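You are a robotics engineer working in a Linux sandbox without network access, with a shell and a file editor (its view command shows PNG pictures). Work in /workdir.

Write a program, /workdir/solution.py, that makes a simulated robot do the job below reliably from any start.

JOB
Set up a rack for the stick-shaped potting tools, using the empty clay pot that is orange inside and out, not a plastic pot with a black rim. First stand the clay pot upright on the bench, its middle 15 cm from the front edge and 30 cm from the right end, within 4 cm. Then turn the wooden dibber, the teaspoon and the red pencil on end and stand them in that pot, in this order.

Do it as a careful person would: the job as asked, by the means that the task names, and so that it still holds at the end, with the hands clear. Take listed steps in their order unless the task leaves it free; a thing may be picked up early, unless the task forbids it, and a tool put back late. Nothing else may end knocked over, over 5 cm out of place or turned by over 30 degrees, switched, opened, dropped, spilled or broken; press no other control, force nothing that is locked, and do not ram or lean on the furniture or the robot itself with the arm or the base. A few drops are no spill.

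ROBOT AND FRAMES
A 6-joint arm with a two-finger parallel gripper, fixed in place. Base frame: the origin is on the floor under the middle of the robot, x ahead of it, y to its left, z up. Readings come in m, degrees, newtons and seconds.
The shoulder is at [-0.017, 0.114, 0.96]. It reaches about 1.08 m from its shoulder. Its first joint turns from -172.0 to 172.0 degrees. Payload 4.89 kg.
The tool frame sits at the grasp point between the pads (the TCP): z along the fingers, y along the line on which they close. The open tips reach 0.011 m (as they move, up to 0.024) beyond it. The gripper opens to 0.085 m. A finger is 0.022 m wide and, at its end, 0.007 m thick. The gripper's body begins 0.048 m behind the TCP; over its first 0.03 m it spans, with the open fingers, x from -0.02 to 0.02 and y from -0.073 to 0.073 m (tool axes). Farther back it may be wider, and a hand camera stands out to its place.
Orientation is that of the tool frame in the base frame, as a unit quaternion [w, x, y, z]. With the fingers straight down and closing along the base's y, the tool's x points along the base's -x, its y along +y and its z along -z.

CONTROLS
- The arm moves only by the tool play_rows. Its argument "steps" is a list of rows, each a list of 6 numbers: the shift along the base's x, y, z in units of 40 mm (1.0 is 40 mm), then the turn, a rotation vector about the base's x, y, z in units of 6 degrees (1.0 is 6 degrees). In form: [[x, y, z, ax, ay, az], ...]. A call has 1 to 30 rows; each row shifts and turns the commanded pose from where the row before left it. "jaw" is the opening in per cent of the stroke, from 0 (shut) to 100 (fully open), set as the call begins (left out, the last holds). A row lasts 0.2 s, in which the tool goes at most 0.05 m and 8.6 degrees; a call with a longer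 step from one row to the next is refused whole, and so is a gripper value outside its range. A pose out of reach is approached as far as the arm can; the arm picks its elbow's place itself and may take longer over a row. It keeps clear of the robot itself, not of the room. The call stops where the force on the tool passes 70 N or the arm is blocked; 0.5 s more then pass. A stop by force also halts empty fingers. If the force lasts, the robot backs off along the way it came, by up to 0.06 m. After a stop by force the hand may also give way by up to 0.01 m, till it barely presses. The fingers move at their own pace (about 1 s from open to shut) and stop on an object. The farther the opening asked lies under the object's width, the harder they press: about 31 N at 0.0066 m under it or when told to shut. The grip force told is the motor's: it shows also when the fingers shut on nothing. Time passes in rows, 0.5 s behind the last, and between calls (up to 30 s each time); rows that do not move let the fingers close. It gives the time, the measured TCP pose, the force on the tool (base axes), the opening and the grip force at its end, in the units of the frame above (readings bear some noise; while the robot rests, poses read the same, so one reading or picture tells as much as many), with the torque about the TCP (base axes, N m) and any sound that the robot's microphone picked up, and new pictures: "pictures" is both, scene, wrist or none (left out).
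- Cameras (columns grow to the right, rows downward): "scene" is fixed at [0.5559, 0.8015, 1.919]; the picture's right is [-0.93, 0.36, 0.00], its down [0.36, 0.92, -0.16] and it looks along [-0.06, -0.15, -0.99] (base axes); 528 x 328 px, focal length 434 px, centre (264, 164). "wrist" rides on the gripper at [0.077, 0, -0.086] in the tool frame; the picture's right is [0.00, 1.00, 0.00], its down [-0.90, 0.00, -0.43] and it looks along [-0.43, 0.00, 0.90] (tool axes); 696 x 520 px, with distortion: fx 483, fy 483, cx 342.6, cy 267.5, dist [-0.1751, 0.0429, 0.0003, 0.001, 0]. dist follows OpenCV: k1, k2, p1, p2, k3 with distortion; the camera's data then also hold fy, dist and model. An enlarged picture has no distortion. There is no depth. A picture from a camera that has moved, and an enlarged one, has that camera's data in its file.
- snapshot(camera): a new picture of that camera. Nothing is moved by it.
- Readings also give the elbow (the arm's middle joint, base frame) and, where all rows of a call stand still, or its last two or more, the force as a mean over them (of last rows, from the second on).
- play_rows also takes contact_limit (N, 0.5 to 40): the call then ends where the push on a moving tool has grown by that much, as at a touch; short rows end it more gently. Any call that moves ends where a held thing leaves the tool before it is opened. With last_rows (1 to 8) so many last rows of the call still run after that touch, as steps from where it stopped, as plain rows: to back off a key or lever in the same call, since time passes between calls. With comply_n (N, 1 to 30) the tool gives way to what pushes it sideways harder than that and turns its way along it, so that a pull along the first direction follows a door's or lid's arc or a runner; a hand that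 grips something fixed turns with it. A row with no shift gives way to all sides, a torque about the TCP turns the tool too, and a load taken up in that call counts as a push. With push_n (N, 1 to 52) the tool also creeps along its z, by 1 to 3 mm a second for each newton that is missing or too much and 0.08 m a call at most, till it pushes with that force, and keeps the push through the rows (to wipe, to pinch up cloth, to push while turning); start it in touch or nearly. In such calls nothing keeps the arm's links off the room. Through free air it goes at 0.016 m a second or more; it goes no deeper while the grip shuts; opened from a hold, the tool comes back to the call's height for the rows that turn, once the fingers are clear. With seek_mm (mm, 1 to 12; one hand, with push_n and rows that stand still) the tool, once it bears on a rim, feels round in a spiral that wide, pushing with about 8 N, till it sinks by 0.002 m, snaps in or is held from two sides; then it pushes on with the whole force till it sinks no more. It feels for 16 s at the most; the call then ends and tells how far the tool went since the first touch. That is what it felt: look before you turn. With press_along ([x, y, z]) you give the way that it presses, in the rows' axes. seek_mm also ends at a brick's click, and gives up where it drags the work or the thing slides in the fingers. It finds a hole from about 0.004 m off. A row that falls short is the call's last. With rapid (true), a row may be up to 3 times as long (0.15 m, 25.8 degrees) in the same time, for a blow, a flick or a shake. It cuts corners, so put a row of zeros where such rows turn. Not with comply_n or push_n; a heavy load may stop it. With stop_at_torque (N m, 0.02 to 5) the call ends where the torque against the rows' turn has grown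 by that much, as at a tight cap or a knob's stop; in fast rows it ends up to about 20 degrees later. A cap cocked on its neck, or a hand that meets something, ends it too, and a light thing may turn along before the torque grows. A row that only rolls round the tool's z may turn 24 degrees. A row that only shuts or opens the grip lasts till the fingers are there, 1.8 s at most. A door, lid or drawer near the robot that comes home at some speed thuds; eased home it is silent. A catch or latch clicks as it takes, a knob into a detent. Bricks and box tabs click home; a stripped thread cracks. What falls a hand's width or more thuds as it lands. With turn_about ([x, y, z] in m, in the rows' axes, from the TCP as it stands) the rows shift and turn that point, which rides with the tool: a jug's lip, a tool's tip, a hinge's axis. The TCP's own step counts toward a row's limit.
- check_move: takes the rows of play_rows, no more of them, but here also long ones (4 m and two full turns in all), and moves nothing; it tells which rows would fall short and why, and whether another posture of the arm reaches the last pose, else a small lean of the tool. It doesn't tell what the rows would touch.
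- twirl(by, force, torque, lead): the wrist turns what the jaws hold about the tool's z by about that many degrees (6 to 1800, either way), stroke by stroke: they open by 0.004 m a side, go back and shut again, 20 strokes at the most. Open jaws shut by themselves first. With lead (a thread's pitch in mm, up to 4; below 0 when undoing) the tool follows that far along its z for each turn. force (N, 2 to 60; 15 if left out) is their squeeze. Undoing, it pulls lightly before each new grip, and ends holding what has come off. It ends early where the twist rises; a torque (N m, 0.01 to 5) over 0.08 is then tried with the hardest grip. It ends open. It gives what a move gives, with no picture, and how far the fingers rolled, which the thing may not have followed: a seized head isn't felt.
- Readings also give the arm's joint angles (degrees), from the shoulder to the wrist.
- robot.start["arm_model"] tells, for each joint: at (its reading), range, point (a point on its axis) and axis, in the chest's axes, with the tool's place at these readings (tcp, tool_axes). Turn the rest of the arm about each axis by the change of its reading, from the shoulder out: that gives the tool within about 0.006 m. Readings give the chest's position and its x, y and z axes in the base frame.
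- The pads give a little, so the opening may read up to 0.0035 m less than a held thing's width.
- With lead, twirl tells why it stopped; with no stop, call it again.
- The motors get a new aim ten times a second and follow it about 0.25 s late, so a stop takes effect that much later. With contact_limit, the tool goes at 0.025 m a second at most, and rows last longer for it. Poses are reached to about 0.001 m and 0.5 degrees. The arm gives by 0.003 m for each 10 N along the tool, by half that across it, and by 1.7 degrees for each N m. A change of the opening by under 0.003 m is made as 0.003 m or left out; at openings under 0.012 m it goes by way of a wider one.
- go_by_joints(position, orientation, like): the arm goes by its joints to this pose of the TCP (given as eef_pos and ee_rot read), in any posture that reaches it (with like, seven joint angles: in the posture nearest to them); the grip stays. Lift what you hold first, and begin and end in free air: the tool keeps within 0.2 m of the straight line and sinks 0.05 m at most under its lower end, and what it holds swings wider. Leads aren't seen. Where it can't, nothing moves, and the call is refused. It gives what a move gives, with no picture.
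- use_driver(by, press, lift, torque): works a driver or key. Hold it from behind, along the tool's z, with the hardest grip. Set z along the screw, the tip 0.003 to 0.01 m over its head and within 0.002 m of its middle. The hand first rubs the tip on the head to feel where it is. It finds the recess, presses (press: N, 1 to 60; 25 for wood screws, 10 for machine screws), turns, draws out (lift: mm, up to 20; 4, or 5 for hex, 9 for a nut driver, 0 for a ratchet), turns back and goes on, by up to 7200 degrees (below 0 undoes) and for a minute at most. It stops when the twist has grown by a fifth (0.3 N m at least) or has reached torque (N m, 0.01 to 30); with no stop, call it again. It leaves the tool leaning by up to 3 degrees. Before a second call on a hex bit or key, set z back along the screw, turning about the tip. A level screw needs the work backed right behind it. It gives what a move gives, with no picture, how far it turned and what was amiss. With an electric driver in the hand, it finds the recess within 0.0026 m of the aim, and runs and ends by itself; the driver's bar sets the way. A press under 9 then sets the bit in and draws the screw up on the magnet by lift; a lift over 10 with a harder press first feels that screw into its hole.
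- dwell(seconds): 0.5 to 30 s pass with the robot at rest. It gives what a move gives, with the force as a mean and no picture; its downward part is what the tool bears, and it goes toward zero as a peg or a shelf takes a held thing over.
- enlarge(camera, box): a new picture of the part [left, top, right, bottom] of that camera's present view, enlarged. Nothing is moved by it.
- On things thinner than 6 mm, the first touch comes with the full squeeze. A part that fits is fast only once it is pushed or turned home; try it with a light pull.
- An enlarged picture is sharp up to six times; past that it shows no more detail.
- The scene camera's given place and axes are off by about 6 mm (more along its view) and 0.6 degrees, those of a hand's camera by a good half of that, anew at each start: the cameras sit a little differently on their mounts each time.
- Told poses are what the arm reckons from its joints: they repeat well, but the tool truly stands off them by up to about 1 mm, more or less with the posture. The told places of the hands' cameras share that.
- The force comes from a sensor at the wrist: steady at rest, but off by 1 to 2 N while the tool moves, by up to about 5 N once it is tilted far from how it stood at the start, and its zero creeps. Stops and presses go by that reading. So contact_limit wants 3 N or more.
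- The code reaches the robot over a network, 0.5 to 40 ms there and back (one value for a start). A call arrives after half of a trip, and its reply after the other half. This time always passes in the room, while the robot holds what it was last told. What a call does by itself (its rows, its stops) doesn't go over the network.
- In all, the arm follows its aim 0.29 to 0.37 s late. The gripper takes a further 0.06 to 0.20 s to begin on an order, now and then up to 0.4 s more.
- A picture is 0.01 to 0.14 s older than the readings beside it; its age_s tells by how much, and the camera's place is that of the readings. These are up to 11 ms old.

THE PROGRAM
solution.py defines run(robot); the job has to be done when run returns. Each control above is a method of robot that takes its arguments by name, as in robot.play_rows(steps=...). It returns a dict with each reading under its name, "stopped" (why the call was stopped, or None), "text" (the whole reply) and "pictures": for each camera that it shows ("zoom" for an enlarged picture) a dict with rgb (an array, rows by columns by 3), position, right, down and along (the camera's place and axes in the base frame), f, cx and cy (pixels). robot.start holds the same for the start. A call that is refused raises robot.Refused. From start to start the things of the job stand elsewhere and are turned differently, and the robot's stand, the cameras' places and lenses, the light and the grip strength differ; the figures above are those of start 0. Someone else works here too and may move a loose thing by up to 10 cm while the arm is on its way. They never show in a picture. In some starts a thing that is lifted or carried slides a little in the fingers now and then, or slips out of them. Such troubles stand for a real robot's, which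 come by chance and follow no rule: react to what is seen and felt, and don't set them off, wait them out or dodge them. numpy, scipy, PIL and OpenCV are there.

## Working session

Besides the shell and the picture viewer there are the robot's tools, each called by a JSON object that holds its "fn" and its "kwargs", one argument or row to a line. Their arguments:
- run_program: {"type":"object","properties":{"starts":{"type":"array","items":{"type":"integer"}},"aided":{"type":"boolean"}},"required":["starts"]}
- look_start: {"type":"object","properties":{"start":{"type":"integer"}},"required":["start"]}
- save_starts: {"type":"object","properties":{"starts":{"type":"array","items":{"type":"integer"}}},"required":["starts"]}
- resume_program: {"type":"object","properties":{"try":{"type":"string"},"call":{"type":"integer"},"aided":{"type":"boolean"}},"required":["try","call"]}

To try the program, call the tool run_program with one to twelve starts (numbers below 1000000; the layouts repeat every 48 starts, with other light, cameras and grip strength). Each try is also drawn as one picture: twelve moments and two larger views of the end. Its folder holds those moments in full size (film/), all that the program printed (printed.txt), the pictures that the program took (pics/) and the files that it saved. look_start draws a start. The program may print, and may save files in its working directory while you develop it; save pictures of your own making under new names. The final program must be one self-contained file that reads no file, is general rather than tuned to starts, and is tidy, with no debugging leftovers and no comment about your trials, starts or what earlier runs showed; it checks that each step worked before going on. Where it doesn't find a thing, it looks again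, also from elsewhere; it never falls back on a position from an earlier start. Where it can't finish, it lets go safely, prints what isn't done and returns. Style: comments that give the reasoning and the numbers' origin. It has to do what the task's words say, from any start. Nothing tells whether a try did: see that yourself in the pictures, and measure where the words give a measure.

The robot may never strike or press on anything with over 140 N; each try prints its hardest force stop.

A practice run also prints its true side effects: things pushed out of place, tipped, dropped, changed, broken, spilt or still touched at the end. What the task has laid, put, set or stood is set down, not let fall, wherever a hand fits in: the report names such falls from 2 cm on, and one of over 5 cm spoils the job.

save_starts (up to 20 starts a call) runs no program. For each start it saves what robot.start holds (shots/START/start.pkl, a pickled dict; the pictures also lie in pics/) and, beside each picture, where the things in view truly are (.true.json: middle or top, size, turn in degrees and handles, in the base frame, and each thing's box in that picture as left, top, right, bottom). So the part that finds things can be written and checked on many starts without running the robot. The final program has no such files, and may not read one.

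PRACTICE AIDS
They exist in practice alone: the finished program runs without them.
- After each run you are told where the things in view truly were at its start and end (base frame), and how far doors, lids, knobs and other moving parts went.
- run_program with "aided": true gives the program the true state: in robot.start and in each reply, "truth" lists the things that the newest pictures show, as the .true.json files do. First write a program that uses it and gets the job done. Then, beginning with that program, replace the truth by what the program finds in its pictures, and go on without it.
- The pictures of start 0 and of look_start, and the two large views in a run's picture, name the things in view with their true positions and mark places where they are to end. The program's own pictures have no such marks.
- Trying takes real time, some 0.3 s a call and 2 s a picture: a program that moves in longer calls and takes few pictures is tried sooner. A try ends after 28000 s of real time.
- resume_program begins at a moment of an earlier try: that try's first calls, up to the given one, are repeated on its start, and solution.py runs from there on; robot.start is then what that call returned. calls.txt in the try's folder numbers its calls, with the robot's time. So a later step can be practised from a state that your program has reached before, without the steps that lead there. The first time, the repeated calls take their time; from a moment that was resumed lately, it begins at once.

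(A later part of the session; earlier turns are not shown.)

```bash
cd /workdir && ls src tmp && wc -l src/* && cat tmp/build.sh && cat src/10_* src/20_* src/30_*
```

```text
src:
10_geometry.py
20_arm.py
30_things.py
40_sight.py
50_plan.py
60_move.py
70_job.py

tmp:
a.png
aided.py
b.png
bench.py
build.sh
c.png
dev.py
lib.py
list.txt
mont.py
sc0.png
sc12.png
sc24.png
sheet.py
summ.py
t1.py
t10.py
t11.py
t12.py
t13.py
t2.py
t3.py
t4.py
t5.py
t6.py
t7.py
t8.py
t9.py
util.py
wr0.png
wr12.png
wr24.png
   73 src/10_geometry.py
  114 src/20_arm.py
  163 src/30_things.py
  247 src/40_sight.py
  273 src/50_plan.py
   76 src/60_move.py
  348 src/70_job.py
 1294 total
cd /workdir; cat src/*.py > solution.py; [ "$1" = dev ] && cat tmp/dev.py >> solution.py; python3 -c "import ast;ast.parse(open('solution.py').read())"; wc solution.py
import itertools

import cv2
import numpy as np
from scipy import ndimage, optimize
from scipy.spatial.transform import Rotation, Slerp

UP = np.array([0.0, 0.0, 1.0])


# ---------------------------------------------------------------------------------------------
# Small geometry helpers. Lengths are in metres, angles in degrees; all take stacked arguments.
# ---------------------------------------------------------------------------------------------

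def dot(a, b):
    return np.sum(a * b, axis=-1)


def norm(a):
    return np.linalg.norm(a, axis=-1)


def unit(a):
    return a / np.maximum(norm(a), 1e-9)[..., None]


def sin(angle):
    return np.sin(np.radians(angle))


def cos(angle):
    return np.cos(np.radians(angle))


def atan2(y, x):
    return np.degrees(np.arctan2(y, x))


def wrap(angle):
    return (angle + 180.0) % 360.0 - 180.0


def heading(angle):
    """The level unit vector at this angle from the base's x."""
    return np.stack([cos(angle), sin(angle), np.zeros(np.shape(angle))], axis=-1)


def mix(a, b, angle):
    """The unit vector a, turned by this angle toward the unit vector b square to it."""
    return a * cos(angle)[..., None] + b * sin(angle)[..., None]


def frame(y, z):
    """The rotation matrix with these y and z axes."""
    y, z = np.broadcast_arrays(y, z)
    return np.stack([np.cross(y, z), y, z], axis=-1)


def apply(R, v):
    return np.einsum("...ij,...j->...i", R, v)


def combos(*choices):
    """Every combination of the choices, as one flat array for each."""
    return [a.ravel() for a in np.meshgrid(*choices, indexing="ij")]


def segment_distance(points, a, b):
    """Distance of points from the segment a-b, and the share of the way at which it is least."""
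    share = np.clip(dot(points - a, b - a) / dot(b - a, b - a), 0.0, 1.0)
    return norm(points - a - share[..., None] * (b - a)), share


# ---------------------------------------------------------------------------------------------
# The arm and the hand
# ---------------------------------------------------------------------------------------------

STROKE = 0.085       # the gripper's full opening
PAD_HALF = 0.011     # half a finger's width


def tip_length(gap):
    """How far the fingertips reach beyond the TCP at an opening (felt against a flat top)."""
    return np.interp(gap, [0.017, 0.030, 0.047, 0.064, 0.085],
                     [0.0240, 0.0235, 0.0215, 0.0179, 0.0108])


def tip_depth(R, gap):
    """How far the lowest corner of the fingertips (0.007 thick) lies under the TCP."""
    return (-R[..., 2, 2] * tip_length(gap) + np.abs(R[..., 2, 0]) * PAD_HALF
            + np.abs(R[..., 2, 1]) * (gap / 2 + 0.007))


def hand_balls(gap):
    """The hand as rows of (x, y, z, radius) in the tool frame: (the fingers, all the rest).

    The outline is read from enlarged pictures of the hand."""
    tip, half = tip_length(gap), gap / 2
    fingers, body = [], []
    for side in (-1, 1):
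        for x in (-0.0075, 0.0, 0.0075):
            fingers.append((x, side * (half + 0.0035), tip - 0.0035, 0.0045))
        for x, back in itertools.product((-0.005, 0.005), (0.012, 0.022, 0.032)):
            fingers.append((x, side * (half + 0.0065), tip - back, 0.0075))
        body += [(0, side * (half + 0.010), tip - 0.044, 0.016),            # the linkage
                 (0, side * (half + 0.024), tip - 0.050, 0.015),
                 (0, side * (0.038 + 0.28 * gap), -0.045 - 0.15 * gap, 0.016),
                 (0, side * (0.052 + 0.16 * gap), -0.066 - 0.20 * gap, 0.016),
                 (0, side * (0.008 + 0.20 * gap), -0.045, 0.021),
                 (0, side * 0.018, -0.068, 0.024), (0, side * 0.022, -0.090, 0.024),  # the palm
                 (side * 0.020, 0, -0.113, 0.022), (0, side * 0.020, -0.113, 0.022)]
    body += [(0, 0, z, 0.043) for z in (-0.135, -0.17, -0.205)]             # the round neck
    body += [(-0.038, 0, -0.092, 0.024), (-0.038, 0, -0.110, 0.024),        # a box on its back
             (0.083, 0, -0.098, 0.023), (0.055, 0, -0.110, 0.012)]          # camera and bracket
    return np.array(fingers), np.array(body)


class Arm:
    """Closed-form kinematics of the six joints, in the posture it starts in (elbow up)."""

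    def __init__(self, start):
        model = start["arm_model"]
        point = np.array(model["point"]) + start["chest position"]
        tcp = np.array(model["tcp"]) + start["chest position"]
        left, along = np.array(model["axis"][1]), np.array(model["axis"][6])
        self.base = point[0]
        self.upper = norm(np.cross(point[3] - point[1], left))
        self.fore = norm(np.cross(point[4] - point[3], left))
        self.side = dot(point[5] - point[0], left)
        self.crank = norm(np.cross(point[6] - point[5], along))
        self.hand = dot(tcp - point[5], along)
        # Keep 3 degrees off the joints' ends, and away from a straight elbow and a straight
        # wrist, where small steps of the tool need large steps of the joints.
        ranges = np.delete(np.array(model["range"], float), 2, axis=0)
        self.low, self.high = ranges[:, 0] + 3, ranges[:, 1] - 3
        self.low[2], self.low[4], self.high[4] = 9.0, 25.0, 155.0

    def chain(self, q):
        """Elbow, the three wrist housings, and the TCP's place and turn, at joint angles q."""
        q1, q2, q3, q4, q5, q6 = np.moveaxis(q, -1, 0)
        out, left = heading(q1), heading(q1 + 90)
        pitch = q4 - q2 - q3
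        elbow = self.base + self.upper * mix(UP, out, q2)
        first = elbow + self.fore * mix(UP, out, q2 + q3)
        second = first + self.side * left
        crank = mix(out, UP, pitch)
        third = second + self.crank * crank
        z = mix(left, mix(-UP, out, pitch), q5)
        x = mix(-crank, np.cross(crank, z), q6)
        return elbow, first, second, third, third + self.hand * z, frame(np.cross(z, x), z)

    def pose(self, q):
        return self.chain(q)[4:]

    def joints(self, p, R):
        """The joint angles for a pose of the TCP, and whether the arm can take them."""
        z = R[..., 2]
        wrist = p - self.hand * z - self.base
        level = np.maximum(norm(wrist[..., :2]), self.side + 1e-6)
        q1 = atan2(wrist[..., 1], wrist[..., 0]) - np.degrees(np.arcsin(self.side / level))
        out, left = heading(q1), heading(q1 + 90)
        q5 = np.degrees(np.arccos(np.clip(dot(z, left), -1, 1)))
        pitch = atan2(dot(z, out), -z[..., 2])
        crank = mix(out, UP, pitch)
        q6 = atan2(dot(R[..., 0], np.cross(crank, z)), -dot(R[..., 0], crank))
        ahead, high = dot(wrist - self.crank * crank, out), (wrist - self.crank * crank)[..., 2]
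        bend = ((ahead ** 2 + high ** 2 - self.upper ** 2 - self.fore ** 2)
                / (2 * self.upper * self.fore))
        q3 = np.degrees(np.arccos(np.clip(bend, -1, 1)))
        q2 = atan2(ahead, high) - atan2(self.fore * sin(q3), self.upper + self.fore * cos(q3))
        q = np.stack([q1, q2, q3, pitch + q2 + q3, q5, q6], axis=-1)
        return q, np.all((q >= self.low) & (q <= self.high), axis=-1) & (np.abs(pitch) < 100)

    def balls(self, q, gap):
        """(centres, radii) of the balls that cover the fingers, and of those for the rest."""
        elbow, first, second, third, p, R = self.chain(q)
        fingers, body = hand_balls(gap)
        links = [third, third - 0.03 * R[..., 2], second, (first + second) / 2, first]
        links += [first + share * (elbow - first) for share in (0.15, 0.3, 0.45, 0.6, 0.8)]
        fingers_at, body_at = (p[..., None, :] + apply(R[..., None, :, :], part[:, :3])
                               for part in (fingers, body))
        # The wrist housings and the forearm are some 0.09 m thick and end in caps.
        return ((fingers_at, fingers[:, 3]),
                (np.concatenate([body_at, np.stack(links, axis=-2)], axis=-2),
                 np.concatenate([body[:, 3], [0.055, 0.05, 0.065, 0.05, 0.065], [0.05] * 5])))


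# ---------------------------------------------------------------------------------------------
# The bench and the things on it. Sizes are read from enlarged pictures of them.
# ---------------------------------------------------------------------------------------------

BENCH_HEIGHT = 0.80                    # the bench's make; every grasp and set-down feels for the top
GOAL_LEFT, GOAL_BACK = 0.30, 0.15      # the pot's place, from the right end and the front edge

POT = "clay pot"
POT_HEIGHT, POT_FLOOR = 0.100, 0.006
POT_OUTER, POT_INNER = 0.0555, 0.051   # radii of the rim
POT_LEAN = 4.0                         # of the collar, outward
# The middle of the pot's 0.005 m wall as (radius, height): the taper, the ledge, the collar.
POT_WALL = np.array([[0.0325, 0.004], [0.0455, 0.073], [0.0515, 0.076], [0.0528, 0.0975]])


class Bench:
    """The bench top, by its front right corner and the way from the front edge to the back."""

    def __init__(self, corner, back):
        self.corner = np.array(corner, float)
        self.axes = np.array([np.cross(UP, back), back, UP])
        self.left, self.back, self.top = self.axes[0], self.axes[1], self.corner[2]

    def point(self, left, back, up=0.0):
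        return self.corner + np.stack(np.broadcast_arrays(left, back, up), axis=-1) @ self.axes

    def local(self, points):
        """(left of the right end, back from the front edge, above the top) of the points."""
        return np.moveaxis((points - self.corner) @ self.axes.T, -1, 0)

    def under(self, point):
        return point - (point[2] - self.top) * UP

    def distance(self, points):
        """From the bench, taken to run on to the right and to carry handles 0.04 m in front."""
        _, back, up = self.local(points)
        return block_distance(-0.04 - back, up)

    def clutter_distance(self, points):
        """From the crowded back of the bench: tall things (a mister, plant pots) stand from
        0.36 m back, low ones (a saucer, a socket) from 0.29 m back near the right end."""
        left, back, up = self.local(points)
        return np.minimum(block_distance(0.36 - back, up - 0.20),
                          block_distance(0.29 - back, up - 0.07, left - 0.33))


def block_distance(*beyond):
    """Signed distance from a block, given how far a point lies beyond each of its faces."""
    beyond = np.stack(beyond, axis=-1)
    return norm(np.maximum(beyond, 0)) + np.minimum(beyond.max(axis=-1), 0)


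def pot_distance(points, pot):
    """From the wall of the pot whose foot's middle is at pot."""
    flat = np.stack([norm((points - pot)[..., :2]), (points - pot)[..., 2]], axis=-1)
    return np.min([segment_distance(flat, a, b)[0] for a, b in zip(POT_WALL, POT_WALL[1:])],
                  axis=0) - 0.0025


class Kind:
    """A kind of stick. Places along it count from its butt toward its point (or bowl).

    shape: rows of (place, half width, height of its middle as it lies), in mm.
    holds: rows of (place in mm, cost) at which it may be held to stand it on its far end.
    grips: places in mm at which it may be held just to move it on the bench."""

    def __init__(self, name, thickness, shape, holds, grips):
        self.name, self.thickness = name, thickness / 1000
        self.shape = np.array(shape, float).T / 1000
        self.holds = [(place / 1000, cost) for place, cost in holds]
        self.grips = np.array(grips) / 1000
        self.length = self.shape[0, -1]
        self.places = np.linspace(0, self.length, 21)
        self.radii = self.radius(self.places)

    def __str__(self):
        return self.name

    def radius(self, place):
        return np.interp(place, self.shape[0], self.shape[1])

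    def height(self, place):
        return np.interp(place, self.shape[0], self.shape[2])


DIBBER = Kind("wooden dibber", 23,
              [(0, 6, 14), (3, 8, 14), (12, 11, 13), (30, 11.5, 12), (48, 11, 11),
               (56, 9, 10.5), (62, 8, 10), (70, 9, 10), (95, 8.3, 8.5), (111, 7.2, 7.2),
               (120, 6, 6.5), (130, 4, 6), (140, 2, 5)],
              holds=[(20, 0.0), (30, 0.5), (112, 2.0)], grips=[28, 42, 80, 100])
SPOON = Kind("teaspoon", 12,
             [(0, 3, 2), (3, 4.7, 1.5), (20, 4.5, 1.5), (50, 3.2, 6), (80, 1.8, 12), (88, 2, 13),
              (92, 7, 11), (100, 12.3, 10), (113, 14.5, 10), (128, 12, 10), (137, 6.5, 11),
              (141, 1, 11)],
             holds=[(30, 0.0), (42, 0.0)], grips=[42, 60])
PENCIL = Kind("red pencil", 8, [(0, 3.7, 3.7), (158, 3.7, 3.7), (172, 0.8, 3.7)],
              holds=[(42, 0.2), (56, 0.3), (116, 0.2), (130, 0.0)],
              grips=[20, 50, 86, 120, 145])


class Stick:
    """A stick as a row of balls from its butt to its point."""

    def __init__(self, kind, line):
        self.kind, self.line = kind, line
        self.middle = line[len(line) // 2]
        self.yaw = atan2(*(line[-1] - line[0])[1::-1])

    @classmethod
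    def lying(cls, kind, spot, yaw):
        """The stick whose middle lies over this spot of the bench top."""
        return cls(kind, lying_line(kind, spot, yaw))

    def distance(self, points):
        gap, share = segment_distance(points, self.line[0], self.line[-1])
        return gap - self.kind.radius(share * self.kind.length)


class Leaning(Stick):
    """A stick that leans on the pot's rim at a bearing. Its foot is not seen: it is where it was
    put, a little to that side, or it has slid across the floor. Both are kept clear of."""

    def __init__(self, kind, pot, bearing, point_down):
        order, out = slice(None, None, -1 if point_down else 1), heading(bearing)
        at_rim = POT_INNER - np.interp(POT_HEIGHT, kind.places, kind.radii[order])
        lines = []
        for toward in (0.014, -0.024):
            foot = pot + toward * out + POT_FLOOR * UP
            up = unit(pot + at_rim * out + POT_HEIGHT * UP - foot)
            lines.append((foot + kind.places[:, None] * up)[order])
        super().__init__(kind, lines[0])
        self.slid = Stick(kind, lines[1])

    def distance(self, points):
        return np.minimum(super().distance(points), self.slid.distance(points))


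def lying_line(kind, spot, yaw):
    along = (kind.places - kind.length / 2)[:, None] * heading(yaw)[..., None, :]
    return spot[..., None, :] + along + kind.height(kind.places)[:, None] * UP


class World:
    """What is known of the bench: where the pot stands and where each stick lies or stands."""

    def __init__(self, bench):
        self.bench = bench
        self.pot = None
        self.sticks = {}

    def distance(self, points, radii, skip=()):
        """The least room between balls and the things; skip holds kinds, POT, "bench" or
        "clutter" to leave out."""
        gaps = [stick.distance(points) for kind, stick in self.sticks.items() if kind not in skip]
        if "bench" not in skip:
            gaps.append(self.bench.distance(points))
        if "clutter" not in skip:
            gaps.append(self.bench.clutter_distance(points))
        if self.pot is not None and POT not in skip:
            gaps.append(pot_distance(points, self.pot))
        return np.min(np.min(gaps + [np.ones(points.shape[:-1])], axis=0) - radii, axis=-1)
```

```bash
cd /workdir && cat src/40_*
```

```text
# ---------------------------------------------------------------------------------------------
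# Seeing. A thing is known by the steps in colour across its outline. Colours are compared as
# differences of logarithms, which the strength and the cast of the light drop out of.
# ---------------------------------------------------------------------------------------------

# Weights for log(red, green, blue), scaled so that a clear step from the wood to the thing is 1.
BRIGHT = np.array([1, 1, 1]) / 0.90     # the dibber's back, against the shade round it
GREY = np.array([-1, 0, 1]) / 0.20      # steel, against wood
PINK = np.array([1, -2, 1]) / 0.25      # red paint, even under a highlight
ORANGE = np.array([1, -1, 0]) / 0.25    # clay, in light and in shade
RIM = np.array([3, -2, 0]) / 0.35       # lit clay, against wood and against clay in shade
WARM = np.array([1.53, -0.97, -0.47])   # not scaled: the bench's wood, against the floor


class Pattern:
    """Pairs of points across an outline. Each part is (colour weights, points on the outline as
    along, across and up from the thing's middle, the ways outward there)."""

    def __init__(self, *parts, round_=True):
        self.tints = np.concatenate([np.broadcast_to(tint, at.shape) for tint, at, _ in parts])
        self.at = np.concatenate([at for _, at, _ in parts])
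        self.out = np.concatenate([np.broadcast_to(out, at.shape) for _, at, out in parts])
        self.round = round_

    def pairs(self, spread):
        return np.array([self.at - spread * self.out, self.at + spread * self.out])


def sides(kind, tint, first, last, count, spread=1):
    """The part of a pattern for both sides of a stick, between two places (mm)."""
    place, side = combos(np.linspace(first, last, count) / 1000, [1, -1])
    slope = (kind.radius(place + 0.002) - kind.radius(place - 0.002)) / 0.004
    return (tint, np.stack([place - kind.length / 2, side * kind.radius(place), kind.height(place)], -1),
            spread * unit(np.stack([-slope, side, 0 * side], -1)))


def band(kind, tint, place, way, count):
    """The part of a pattern for a step across a stick at a place (mm), falling in this way."""
    place = np.full(count, place / 1000)
    across = np.linspace(-0.4, 0.4, count) * kind.radius(place)
    return tint, np.stack([place - kind.length / 2, across, kind.height(place)], -1), [way, 0, 0]


def ring(tint, radius, way, count):
    """The part of a pattern for a circle at the height of the pot's rim."""
    out = heading(np.arange(count) * 360 / count)
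    return tint, radius * out + POT_HEIGHT * UP, way * out


PATTERNS = {
    DIBBER: Pattern(sides(DIBBER, BRIGHT, 2, 134, 20), band(DIBBER, BRIGHT, 0, -1, 5),
                    *[band(DIBBER, 2 * BRIGHT, groove - way, way, 2)
                      for groove in (111.5, 121.5) for way in (1, -1)]),
    SPOON: Pattern(sides(SPOON, GREY, 4, 84, 11), band(SPOON, GREY, 0, -1, 3),
                   sides(SPOON, -BRIGHT, 93, 138, 9), sides(SPOON, GREY, 104, 122, 4, spread=4)),
    PENCIL: Pattern(sides(PENCIL, PINK, 27, 154, 16), sides(PENCIL, PINK, 3, 6, 2),
                    sides(PENCIL, GREY, 12, 20, 2), band(PENCIL, PINK, 23, -1, 3),
                    band(PENCIL, PINK, 158, 1, 3)),
    POT: Pattern(ring(RIM, POT_OUTER, 1, 36), ring(2 * BRIGHT, POT_INNER, -1, 36),
                 ring(ORANGE, POT_OUTER, 6, 18), round_=False),
}


class Camera:
    """A camera's place and axes, from a picture's data; given a pose, as seen from that."""

    def __init__(self, picture, p=np.zeros(3), R=np.eye(3)):
        self.position = (picture["position"] - p) @ R
        self.right, self.down, self.along = (picture[axis] @ R for axis in ("right", "down", "along"))

    def aimed_at(self, height):
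        """The point at this height that lies in the picture's middle."""
        return self.position + self.along * (height - self.position[2]) / self.along[2]


class Photo(Camera):
    """A picture that is read at points of the room. Where the hand hides it, it reads NaN."""

    def __init__(self, picture, hidden=()):
        super().__init__(picture)
        self.focal = np.array([picture["f"], picture.get("fy", picture["f"])])
        self.centre = np.array([picture["cx"], picture["cy"]])
        self.dist = picture.get("dist", np.zeros(5))
        # The 8 keeps the grain in the darkest parts from counting as colour.
        self.log = np.log(cv2.GaussianBlur(picture["rgb"].astype(np.float32), (0, 0), 0.7) + 8)
        for centre, radius in hidden:
            self.hide(centre, radius)

    def pixels(self, points):
        x, y, depth = np.moveaxis((points - self.position) @ np.array(
            [self.right, self.down, self.along]).T, -1, 0)
        x, y = x / np.maximum(depth, 1e-3), y / np.maximum(depth, 1e-3)
        k1, k2, p1, p2, k3 = self.dist
        r = np.minimum(x * x + y * y, 1.5)   # the lens model does not hold far outside the picture
        gain = 1 + r * (k1 + r * (k2 + r * k3))
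        bent = np.stack([x * gain + 2 * p1 * x * y + p2 * (r + 2 * x * x),
                         y * gain + 2 * p2 * x * y + p1 * (r + 2 * y * y)], axis=-1)
        return np.clip(self.centre + self.focal * bent, -5000, 5000)

    def hide(self, centre, radius):
        """Blank out a ball."""
        if dot(centre - self.position, self.along) > radius:
            edge = centre + radius * mix(self.right, self.down, np.arange(0.0, 360, 30))
            cv2.fillConvexPoly(self.log, self.pixels(edge).round().astype(np.int32), [np.nan] * 3)

    def colours(self, points):
        """log(red, green, blue) at the points."""
        at = self.pixels(points).astype(np.float32).reshape(-1, points.shape[-2], 2)
        return np.concatenate([cv2.remap(self.log, at[row:row + 30000], None, cv2.INTER_LINEAR,
                                         borderValue=[np.nan] * 3)
                               for row in range(0, len(at), 30000)]).reshape(points.shape)

    def steps(self, pattern, spot, yaw):
        """How well each pair fits (-1 to 1, NaN if unseen) a thing lying at spot, turned by yaw."""
        along = heading(yaw)
        # A round thing's outline lies square to the line of sight.
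        across = unit(np.cross(self.position - spot if pattern.round else UP, along))
        axes = np.stack(np.broadcast_arrays(along, across, UP), axis=-2)
        inner, outer = (self.colours(spot[..., None, :] + points @ axes)
                        for points in pattern.pairs(0.0016))
        return np.tanh(dot(inner - outer, pattern.tints))

    def refine(self, pattern, spot, yaw, span=0.008):
        """(score, spot, yaw) of the best fit nearby, on ever finer grids."""
        grid = np.linspace(-1, 1, 7)
        along, across, turn = combos(grid, grid, grid if pattern.round else [0.0])
        for scale in (1.0, 0.4, 0.15):
            spots = spot + scale * (span * along[:, None] * heading(yaw)
                                    + 0.005 * across[:, None] * heading(yaw + 90))
            yaws = yaw + scale * 4 * turn
            scores = np.nansum(self.steps(pattern, spots, yaws), axis=-1) / len(pattern.at)
            best = np.argmax(scores)
            spot, yaw = spots[best], yaws[best]
        return scores[best], spot, yaw

    def agrees(self, pattern, spot, yaw):
        """Whether the thing is seen at this place, or too little of that is in view to tell."""
        _, spot, yaw = self.refine(pattern, spot, yaw)
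        steps = self.steps(pattern, spot, yaw)
        return np.isfinite(steps).mean() < 0.4 or np.nanmean(steps) > 0.45

    def fit_distance(self, pattern, spot):
        """Move the camera along its view till a thing of known size fits best. Gives (score, spot,
        how far it was moved); a camera's told place is least sure along its view."""
        told, shifts, fits = self.position, np.arange(-0.016, 0.017, 0.002), []
        for shift in shifts:
            self.position = told + shift * self.along
            fits.append(self.refine(pattern, self.refine(pattern, spot, 0.0)[1], 0.0))
        # The scores level off round the best, so take the middle of the best ones.
        shift = np.average(shifts, weights=np.exp([50 * fit[0] for fit in fits]))
        self.position = told + shift * self.along
        return *fits[np.argmin(np.abs(shifts - shift))][:2], shift

    def wood(self, colours):
        """From -1 for floor to 1 for wood. The bench is the warmest large thing in view; the floor
        is 0.15 to 0.3 cooler."""
        bound = np.nanpercentile(self.log[::4, ::4] @ WARM, 85) - 0.11
        return np.nan_to_num(np.tanh((colours @ WARM - bound) / 0.05))

    def wooden(self, points):
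        return self.wood(self.colours(points)).mean() > 0

    def search(self, pattern, bench, lefts, backs):
        """The best (score, spot, yaw) for a thing between these bounds on the bench, best first.

        The picture is drawn anew as seen from straight above, 1 mm to the pixel; every second
        pixel is tried as the middle, at every 4 degrees."""
        height, pad = pattern.at[:, 2].mean(), 100
        left, back = (np.arange(1000 * low - pad, 1000 * high + pad) / 1000 for low, high in (lefts, backs))
        plan = self.colours(bench.point(left[:, None], back, height))
        if np.isnan(plan).all():
            return []
        plan = cv2.GaussianBlur(np.where(np.isnan(plan), np.nanmedian(plan[::5, ::5], axis=(0, 1)), plan), (0, 0), 1.0)
        tints, which = np.unique(pattern.tints, axis=0, return_inverse=True)
        layers = [plan @ tint for tint in tints.astype(np.float32)]
        rows, columns = len(left) - 2 * pad, len(back) - 2 * pad
        best = np.full(layers[0][:rows:2, :columns:2].shape, -np.inf, np.float32)
        yaws = np.zeros(best.shape)
        for yaw in np.arange(0.0, 360 if pattern.round else 1, 4):
            turned = pattern.pairs(0.0028) @ np.array([heading(yaw), heading(yaw + 90), UP]) @ bench.axes[:2].T
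            total = 0
            for layer, *pair in zip(which.ravel(), *(pad + np.round(1000 * turned).astype(int))):
                inner, outer = (layers[layer][i:i + rows:2, j:j + columns:2] for i, j in pair)
                total = total + np.clip(inner - outer, -1, 1)
            yaws[total > best] = yaw
            best = np.maximum(best, total)
        peaks = np.argwhere(best == ndimage.maximum_filter(best, 7))
        peaks = peaks[np.argsort(-best[tuple(peaks.T)])[:6]]
        fits = [self.refine(pattern, bench.point(left[pad + 2 * i], back[pad + 2 * j]), yaws[i, j])
                for i, j in peaks]
        return sorted(fits, key=lambda fit: -fit[0])


def find_corner(photo, near, facing, reach, turns, step):
    """The bench, by the front right corner of the wood within reach of the point near; the way
    to its back lies within turns of the heading facing. Also gives how well the picture agrees,
    from 0 to 1: wood inside the two edges, none outside them."""
    grid = np.arange(-reach, reach, step)

    def plan(back):
        return photo.colours(Bench(near, heading(back)).point(grid[:, None], grid))

    def straightness(back):
        """Greatest where the edge, the planks and their grain run exactly along the rows."""
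        return np.sum(np.nansum(np.tanh(np.diff(plan(back) @ BRIGHT, axis=1)), axis=0) ** 2)

    back = max(facing + np.arange(-turns, turns + 0.1, 1.0), key=straightness)
    back = max(back + np.arange(-0.8, 0.9, 0.2), key=straightness)
    plane = Bench(near, heading(back))
    wood = photo.wood(plan(back))
    # The front edge: the best step from floor to wood that lies 0.3 to 1 m before the robot.
    rise = np.convolve(wood.sum(axis=0), [1] * 15 + [-1] * 15, "same")
    front = np.argmax(rise * (np.abs(grid - plane.local(np.zeros(3))[1] - 0.65) < 0.35))
    # The right end: where the open strip behind that edge stops being wood.
    strip = wood[:, (grid > grid[front] + 0.02) & (grid < grid[front] + 0.22)].mean(axis=1)
    end = np.argmax(np.cumsum((strip - 0.1)[::-1])[::-1])
    return (Bench(plane.point(grid[end] - step / 2, grid[front] - step / 2), plane.back),
            min(wood[end:end + 60, front:front + 15].mean(), -wood[end:end + 60, max(front - 15, 0):front].mean(),
                -wood[max(end - 15, 0):end, front:front + 60].mean()))


def rim_crossings(photo, pot, kinds):
    """The bearings at which these sticks lean on the rim, for those seen in a picture from above.

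    The rim looks the same all round, but for the sticks: the dibber is paler than clay, the pencil
    pinker, the spoon darker. Unlike a shadow on the rim, the thin ones also stand out beyond it."""
    bearing = np.arange(0.0, 360, 2)
    found, free = {}, np.ones(len(bearing))
    for kind, tint, radii, width in ((DIBBER, -2 * ORANGE, [0.0533], 7),
                                     (PENCIL, 0.7 * PINK, [0.0533, 0.059], 3),
                                     (SPOON, -BRIGHT, [0.0533, 0.059], 3)):
        rings = photo.colours(pot + np.array(radii)[:, None, None] * heading(bearing) + POT_HEIGHT * UP)
        rings = ndimage.uniform_filter1d(np.nan_to_num(rings @ tint), width, mode="wrap")
        ridge = ndimage.white_tophat(rings, (1, 4 * width), mode="wrap")
        strength = ndimage.maximum_filter1d(ridge, 3, mode="wrap").min(axis=0) * free
        if kind in kinds and strength.max() > 1.2:
            found[kind] = bearing[np.argmax(strength + 0.01 * ridge[0])]
            free *= np.abs(wrap(bearing - found[kind])) > 2 * width + 2
    return found


def hand_photo(picture, p, R, gap):
    """The hand camera's picture, without what the fingers and their links hide."""
    balls = np.concatenate(hand_balls(gap))
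    return Photo(picture, zip(p + balls[:, :3] @ R.T, balls[:, 3] + 0.003))
```

```bash
cd /workdir && cat src/50_*
```

```text
# ---------------------------------------------------------------------------------------------
# Planning: every choice is a search over poses that the arm reaches with room to spare
# ---------------------------------------------------------------------------------------------

HOVER = 0.04        # the hand comes down on a thing, and leaves it, over this height
RIM_HOVER = 0.06    # the same for the pot
ROOM = 0.007        # least room kept beside things: what the hand camera may be off by, and more
RIM_GAP = 0.032     # the opening with which the fingers pass either side of the pot's wall
RELEASE = 0.010     # how much wider than a stick the fingers open in the pot


class Pose:
    """A planned pose of the TCP with its joint angles, its cost and what else belongs to it."""

    def __init__(self, p, R, q, cost, **more):
        self.p, self.R, self.q, self.cost = p, R, q, cost
        self.__dict__.update(more)


def cheapest(count, cost, **fields):
    """Poses from stacked fields, for the count lowest finite costs."""
    return [Pose(cost=cost[i], **{name: values[i] for name, values in fields.items()})
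            for i in np.argsort(cost)[:count] if np.isfinite(cost[i])]


def best_pose(cost, **fields):
    return next(iter(cheapest(1, cost, **fields)), None)


def shortfall(value, wanted):
    """0 where a value is all that is wanted, rising to 1 where it is nothing."""
    return np.clip(1 - value / wanted, 0, None)


def strain(q, start):
    """The cost of a posture: the joints' way there, and an elbow that is nearly straight."""
    return np.abs(q - start) @ [0.002, 0.002, 0.002, 0.004, 0.004, 0.003] + shortfall(q[..., 2], 25)


class Planner:
    def __init__(self, arm, world):
        self.arm, self.world = arm, world
        self.blocked = []   # bearings round the pot at which a stick has not gone down

    def room(self, q, gap, fingers_skip=(), skip=()):
        """The least room round the arm and hand; the fingers may be let near more things."""
        fingers, body = self.arm.balls(q, gap)
        return np.minimum(self.world.distance(*fingers, skip=(*skip, *fingers_skip)),
                          self.world.distance(*body, skip=skip))

    def sweep(self, p, R, gap, shifts, fingers_skip=(), skip=()):
        """Joint angles at the poses, and the least room over these shifts of them (-1 where one
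        is out of reach). Poses that have failed are not looked at again."""
        q, ok = self.arm.joints(p, R)
        room = np.where(ok, 1.0, -1.0)
        for shift in shifts:
            live = np.flatnonzero(room > 0)
            there, ok = self.arm.joints((p + shift)[live], R[live])
            ok &= np.abs(there - q[live])[:, 5] < 90
            room[live] = np.where(ok, np.minimum(room[live],
                                                 self.room(there, gap, fingers_skip, skip)), -1.0)
        return q, room

    def route(self, start, goal, gap, load=None, skip=()):
        """Joint angles to pass from start to goal, or None. Raising the shoulder lifts the hand
        nearly straight up, so it is raised as far as it takes to pass over everything.
        load is (centres in the tool frame, radii) of what the hand holds."""
        def room(q):
            least = self.room(q, gap, skip=skip)
            if load is None:
                return least
            p, R = self.arm.pose(q)
            held = p[..., None, :] + apply(R[..., None, :, :], load[0])
            return np.minimum(least, self.world.distance(held, load[1], skip=skip))

        ends = room(np.array([start, goal]))
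        best, best_lack = None, -0.012
        for up, down in sorted(itertools.product((0, 4, 8, 13, 19, 26), repeat=2), key=sum):
            corners = np.array([start, start, goal, goal], float)
            corners[1:3, 1] -= (up, down)
            path = np.concatenate([np.linspace(a, b, 2 + int(np.abs(b - a).max() / 1.5))
                                   for a, b in zip(corners, corners[1:])])
            # 0.025 m of room on the way; near the ends, which may be tight, it has to grow.
            tcp = self.arm.pose(path)[0]
            wanted = np.minimum(0.025, np.minimum(ends[0] + 0.2 * norm(tcp - tcp[0]),
                                                  ends[1] + 0.2 * norm(tcp - tcp[-1])))
            lack = np.min(room(path) - wanted)
            if lack > -0.002:
                return path
            if lack > best_lack:
                best, best_lack = path, lack
        return best

    def view(self, point, start, camera, distance, side=None, level=False):
        """A pose from which the hand camera looks as steeply as it can down on the point, with
        the point above the open fingers in the picture. side asks for a slanting look from that
        heading, level for the picture's long side to lie along the bench."""
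        slant, bearing, spin = combos(np.arange(0.0, 46, 7.5), np.arange(0.0, 360, 30),
                                      np.arange(0.0, 360, 15))
        sight = -mix(UP, heading(bearing), slant)
        across = unit(np.cross(sight, heading(spin)))
        # The fingers hide the picture's lower third, so aim 9 degrees above its middle.
        aim = mix(camera.along, -camera.down, np.float64(9))
        R = frame(across, sight) @ frame(camera.right, aim).T
        p = point - distance * sight - apply(R, camera.position)
        q, room = self.sweep(p, R, STROKE, [0 * UP])
        cost = strain(q, start) + (slant / 20) ** 2
        if side is not None:
            cost += 12 * norm(sight + mix(UP, heading(side), np.float64(22)))
        if level:
            cost += 10 * np.abs(dot(across, self.world.bench.back))
        return best_pose(np.where(room > 0.03, cost, np.inf), p=p, R=R, q=q)

    def rim_grasp(self, goal, start):
        """The best way to pinch the pot's collar (the pot is wider than the hand opens), with
        the pose that sets the pot down at the goal; or None."""
        bearing, tilt, side, turn = combos(np.arange(0.0, 360, 15), np.arange(-40.0, 41, 10),
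                                           [1, -1], [0.0, -25, 25])
        out = heading(bearing)
        wall = mix(UP, out, np.float64(POT_LEAN))
        R = frame(side[:, None] * mix(out, -UP, np.float64(POT_LEAN)),
                  mix(-wall, np.cross(UP, out), tilt))
        # The lowest corner of the pads goes 0.021 m down the collar, which is 0.026 m high.
        corner = cos(tilt) * tip_length(0.0) + np.abs(sin(tilt)) * PAD_HALF
        hold = ((POT_OUTER + POT_INNER) / 2 * out + POT_HEIGHT * UP + (corner - 0.021)[:, None] * wall
                - (0.014 * sin(tilt))[:, None] * np.cross(UP, out))
        spin = Rotation.from_rotvec(turn[:, None] * UP, degrees=True).as_matrix()
        p, p_down, R_down = self.world.pot + hold, goal + apply(spin, hold), spin @ R
        q, room = self.sweep(p, R, RIM_GAP, [0 * UP, RIM_HOVER * UP], skip=[POT])
        q_down, room_down = self.sweep(p_down, R_down, RIM_GAP, [0 * UP, RIM_HOVER * UP],
                                       skip=[POT])
        room = np.minimum(room, room_down)
        cost = (strain(q, start) + 2 * strain(q_down, q) + (tilt / 20) ** 2 + np.abs(turn) / 50
                + 2 * shortfall(room, 0.03))
        ok = (room > ROOM) & (np.abs(q - q_down)[:, 5] < 90)
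        return best_pose(np.where(ok, cost, np.inf), p=p, R=R, q=q, p_down=p_down, R_down=R_down,
                         gap=np.full(len(p), RIM_GAP))

    def stick_grasps(self, stick, place, tilts, skews, start, count):
        """Ways to pinch a lying stick at a place along it, with the fingertips on the bench.

        tilt leans the fingers along the stick, toward its point. skew sets the pads askew to it:
        it swings into line as they shut, which brings a far stick lying crosswise in reach."""
        kind, top = stick.kind, self.world.bench.top
        tilt, skew, side = combos(np.array(tilts, float), np.array(skews, float), [1, -1])
        width, height = 2 * kind.radius(place), kind.height(place)
        gap = min(STROKE, (width + 0.022 * sin(np.abs(skew).max())) / cos(np.abs(skew).max())
                  + 0.024)
        ahead = heading(stick.yaw + skew)
        R = frame(side[:, None] * np.cross(UP, ahead), mix(-UP, ahead, tilt))
        # The stick crosses the pads' lowest corner: put the middle of that chord on the place.
        depth = tip_depth(R, width)
        inward = PAD_HALF - np.minimum(height / np.maximum(np.abs(sin(tilt)), 1e-3), 2 * PAD_HALF) / 2
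        lead = (depth - height) * sin(tilt) / cos(tilt) - np.sign(tilt) * inward / cos(tilt)
        spot = stick.middle + (place - kind.length / 2) * heading(stick.yaw)
        spot[2] = top
        p = spot - lead[:, None] * ahead + depth[:, None] * UP
        q, room = self.sweep(p, R, gap, [0 * UP, HOVER * UP], ["bench", "clutter", kind])
        line = lying_line(kind, spot - (place - kind.length / 2) * ahead, stick.yaw + skew)
        room = np.minimum(room, 0.01 + self.world.distance(line, kind.radii, ["bench", kind]))
        cost = (strain(q, start) + 2 * shortfall(room, 0.02) + (tilt / 35) ** 2
                + np.abs(skew) / 10)
        return cheapest(count, np.where(room > ROOM, cost, np.inf), p=p, R=R, q=q, skew=skew,
                        held=np.einsum("nji,nkj->nki", R, line - p[:, None]), tilt=tilt,
                        gap=np.full(len(p), gap), place=np.full(len(p), place))

    def stances(self, kind, point_down):
        """Ways for a stick to stand in the pot: (foot, way up, bearing of its lean, cost).

        With its foot on the side that it leans to it stands steeply and leaves room for the
        others. Its shaft should all but touch the rim: falling onto it kicks the foot away."""
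        pot, radii = self.world.pot, kind.radii[::-1 if point_down else 1]
        bearing, toward, aside, short = combos(np.arange(0.0, 360, 15), [0.010, 0.014, 0.018],
                                               [-0.008, 0, 0.008], [0.0, 0.004, 0.009, 0.016])
        out = heading(bearing)
        foot = pot + toward[:, None] * out + aside[:, None] * np.cross(UP, out) + POT_FLOOR * UP
        at_rim = POT_INNER - np.interp(POT_HEIGHT, kind.places, radii) - short
        up = unit(pot + at_rim[:, None] * out + POT_HEIGHT * UP - foot)
        line = foot[:, None] + kind.places[:, None] * up[:, None]
        # The spoon's bowl is wide but shallow, and it is stood with its back to the wall.
        radii = np.minimum(radii, kind.thickness / 2)
        wall = np.min(pot_distance(line[:, :10], pot) - radii[:10], axis=-1)
        others = np.min([self.world.distance(line + lift * UP, radii, ["bench", POT, kind])
                         for lift in np.arange(0, 0.13, 0.015)], axis=0)
        cost = (150 * short + 100 * np.abs(aside) + 60 * np.abs(toward - 0.014)
                + 2 * shortfall(wall, 0.003) + 2 * shortfall(others, 0.008)
                + 8 * shortfall(dot(up, out), sin(8.0)))
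        for failed in self.blocked:
            cost += 4 * shortfall(np.abs(wrap(bearing - failed)), 45)
        return foot, up, bearing, cost

    def stand(self, kind, grasp, start):
        """The best pose that stands a stick so grasped in the pot, or None. The hand comes
        straight down, and leaves backward along its fingers."""
        point_down = grasp.place < kind.length / 2
        line = grasp.held[::-1 if point_down else 1]
        axis = unit(line[-1] - line[0])
        foot, up, bearing, cost = self.stances(kind, point_down)
        which, spin = combos(np.arange(len(foot)), np.arange(0.0, 360, 15))
        R = (frame(unit(np.cross(up[which], heading(spin))), up[which])
             @ frame(unit(np.cross(axis, np.cross([0, 1, 0], axis))), axis).T)
        p = foot[which] - apply(R, line[0])
        q, ok = self.arm.joints(p, R)
        cost = np.where(ok, cost[which] + strain(q, start) + 2 * shortfall(-R[:, 2, 2], 0.6), np.inf)
        tops = [stick.line[:, 2].max() for other, stick in self.world.sticks.items() if other is not kind]
        rise = max(self.world.pot[2] + POT_HEIGHT, *tops, 0.0) - self.world.pot[2] + 0.025
        gap = 2 * kind.radius(grasp.place) + RELEASE
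        # The room round the hand only adds to the cost, so the cheapest poses are tried first.
        best = None
        for batch in np.array_split(np.argsort(cost), 40):
            if cost[batch[0]] >= (best.cost if best else np.inf):
                break
            back = -R[batch, :, 2]
            shifts = [-0.004 * UP, 0.015 * UP, 0.02 * back, 0.035 * UP, 0.04 * back + 0.01 * UP,
                      0.06 * UP, rise * UP]
            room = self.sweep(p[batch], R[batch], gap, shifts, skip=[kind])[1]
            pose = best_pose(np.where(room > 0.003, cost[batch] + 4 * shortfall(room, 0.012), np.inf),
                             p=p[batch], R=R[batch], bearing=bearing[which[batch]], q=q[batch], room=room, up=up[which[batch]], foot=foot[which[batch]])
            if pose and (best is None or pose.cost < best.cost):
                best, pose.rise, pose.gap = pose, rise, gap
        return best

    def direct_grasp(self, stick, start):
        """The best grasp from which the stick can be stood in the pot at once, or None."""
        kind, grasps = stick.kind, []
        for place, cost in kind.holds:
            # Fingers that lean toward the future foot need not come down level at the pot.
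            toward = 1 if place < kind.length / 2 else -1
            for grasp in self.stick_grasps(stick, place, toward * np.arange(-10, 41, 10),
                                           [-10, 0, 10], start, 6):
                grasp.cost += cost - toward * grasp.tilt / 40
                grasps.append(grasp)
        best = None
        for grasp in sorted(grasps, key=lambda g: g.cost)[:10]:
            if best is not None and grasp.cost + 1.0 > best.cost:
                break
            stand = self.stand(kind, grasp, grasp.q)
            if stand is not None:
                grasp.cost += stand.cost
                if best is None or grasp.cost < best.cost:
                    best = grasp
        return best

    def fetch_grasp(self, stick, start):
        """The best grasp of any sort, to move a stick that lies badly, or None."""
        kind, grasps = stick.kind, []
        for place, skew in itertools.product(kind.grips, (0, 15, 25, 35, 45, 55)):
            grasps += self.stick_grasps(stick, place, np.arange(-55, 56, 5), [-skew, skew], start, 1)
        return min(grasps, key=lambda g: g.cost, default=None)

    def lay_down(self, kind, grasp, keep_free):
        """Where to lay a fetched stick: on the open bench well in reach, clear of the spot
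        keep_free, with its point (or bowl) away from the robot."""
        bench = self.world.bench
        left, back, turn = combos(np.arange(0.10, 1.0, 0.04), [0.10, 0.13, 0.16],
                                  np.arange(-180.0, 180, 15))
        R = Rotation.from_rotvec(turn[:, None] * UP, degrees=True).as_matrix() @ grasp.R
        line = apply(R[:, None], grasp.held)
        p = bench.point(left, back) - line[:, len(grasp.held) // 2]
        p[:, 2] = grasp.p[2]
        line = line + p[:, None]
        q, room = self.sweep(p, R, grasp.gap, [0 * UP, HOVER * UP], ["bench"], [kind])
        free = np.minimum(self.world.distance(line, kind.radii, ["bench", kind]),
                          norm((line - keep_free)[..., :2]).min(axis=-1) - POT_OUTER)
        outward = unit((p - self.arm.base) * [1, 1, 0])
        cost = (strain(q, grasp.q) + 2 * shortfall(room, 0.02) + 4 * shortfall(free, 0.09)
                + 1.5 * (1 - dot(unit(line[:, -1] - line[:, 0]), outward)) + 3 * norm(p - grasp.p)
                + 20 * np.maximum(norm((p - self.arm.base)[:, :2]) - 0.87, 0))
        inside = np.min(bench.local(line)[:2], axis=(0, 2)) > 0.025
        ok = (room > ROOM) & (free > 0.02) & inside & (np.abs(q - grasp.q)[:, 5] < 200)
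        return best_pose(np.where(ok, cost, np.inf), p=p, R=R, q=q, line=line)
```

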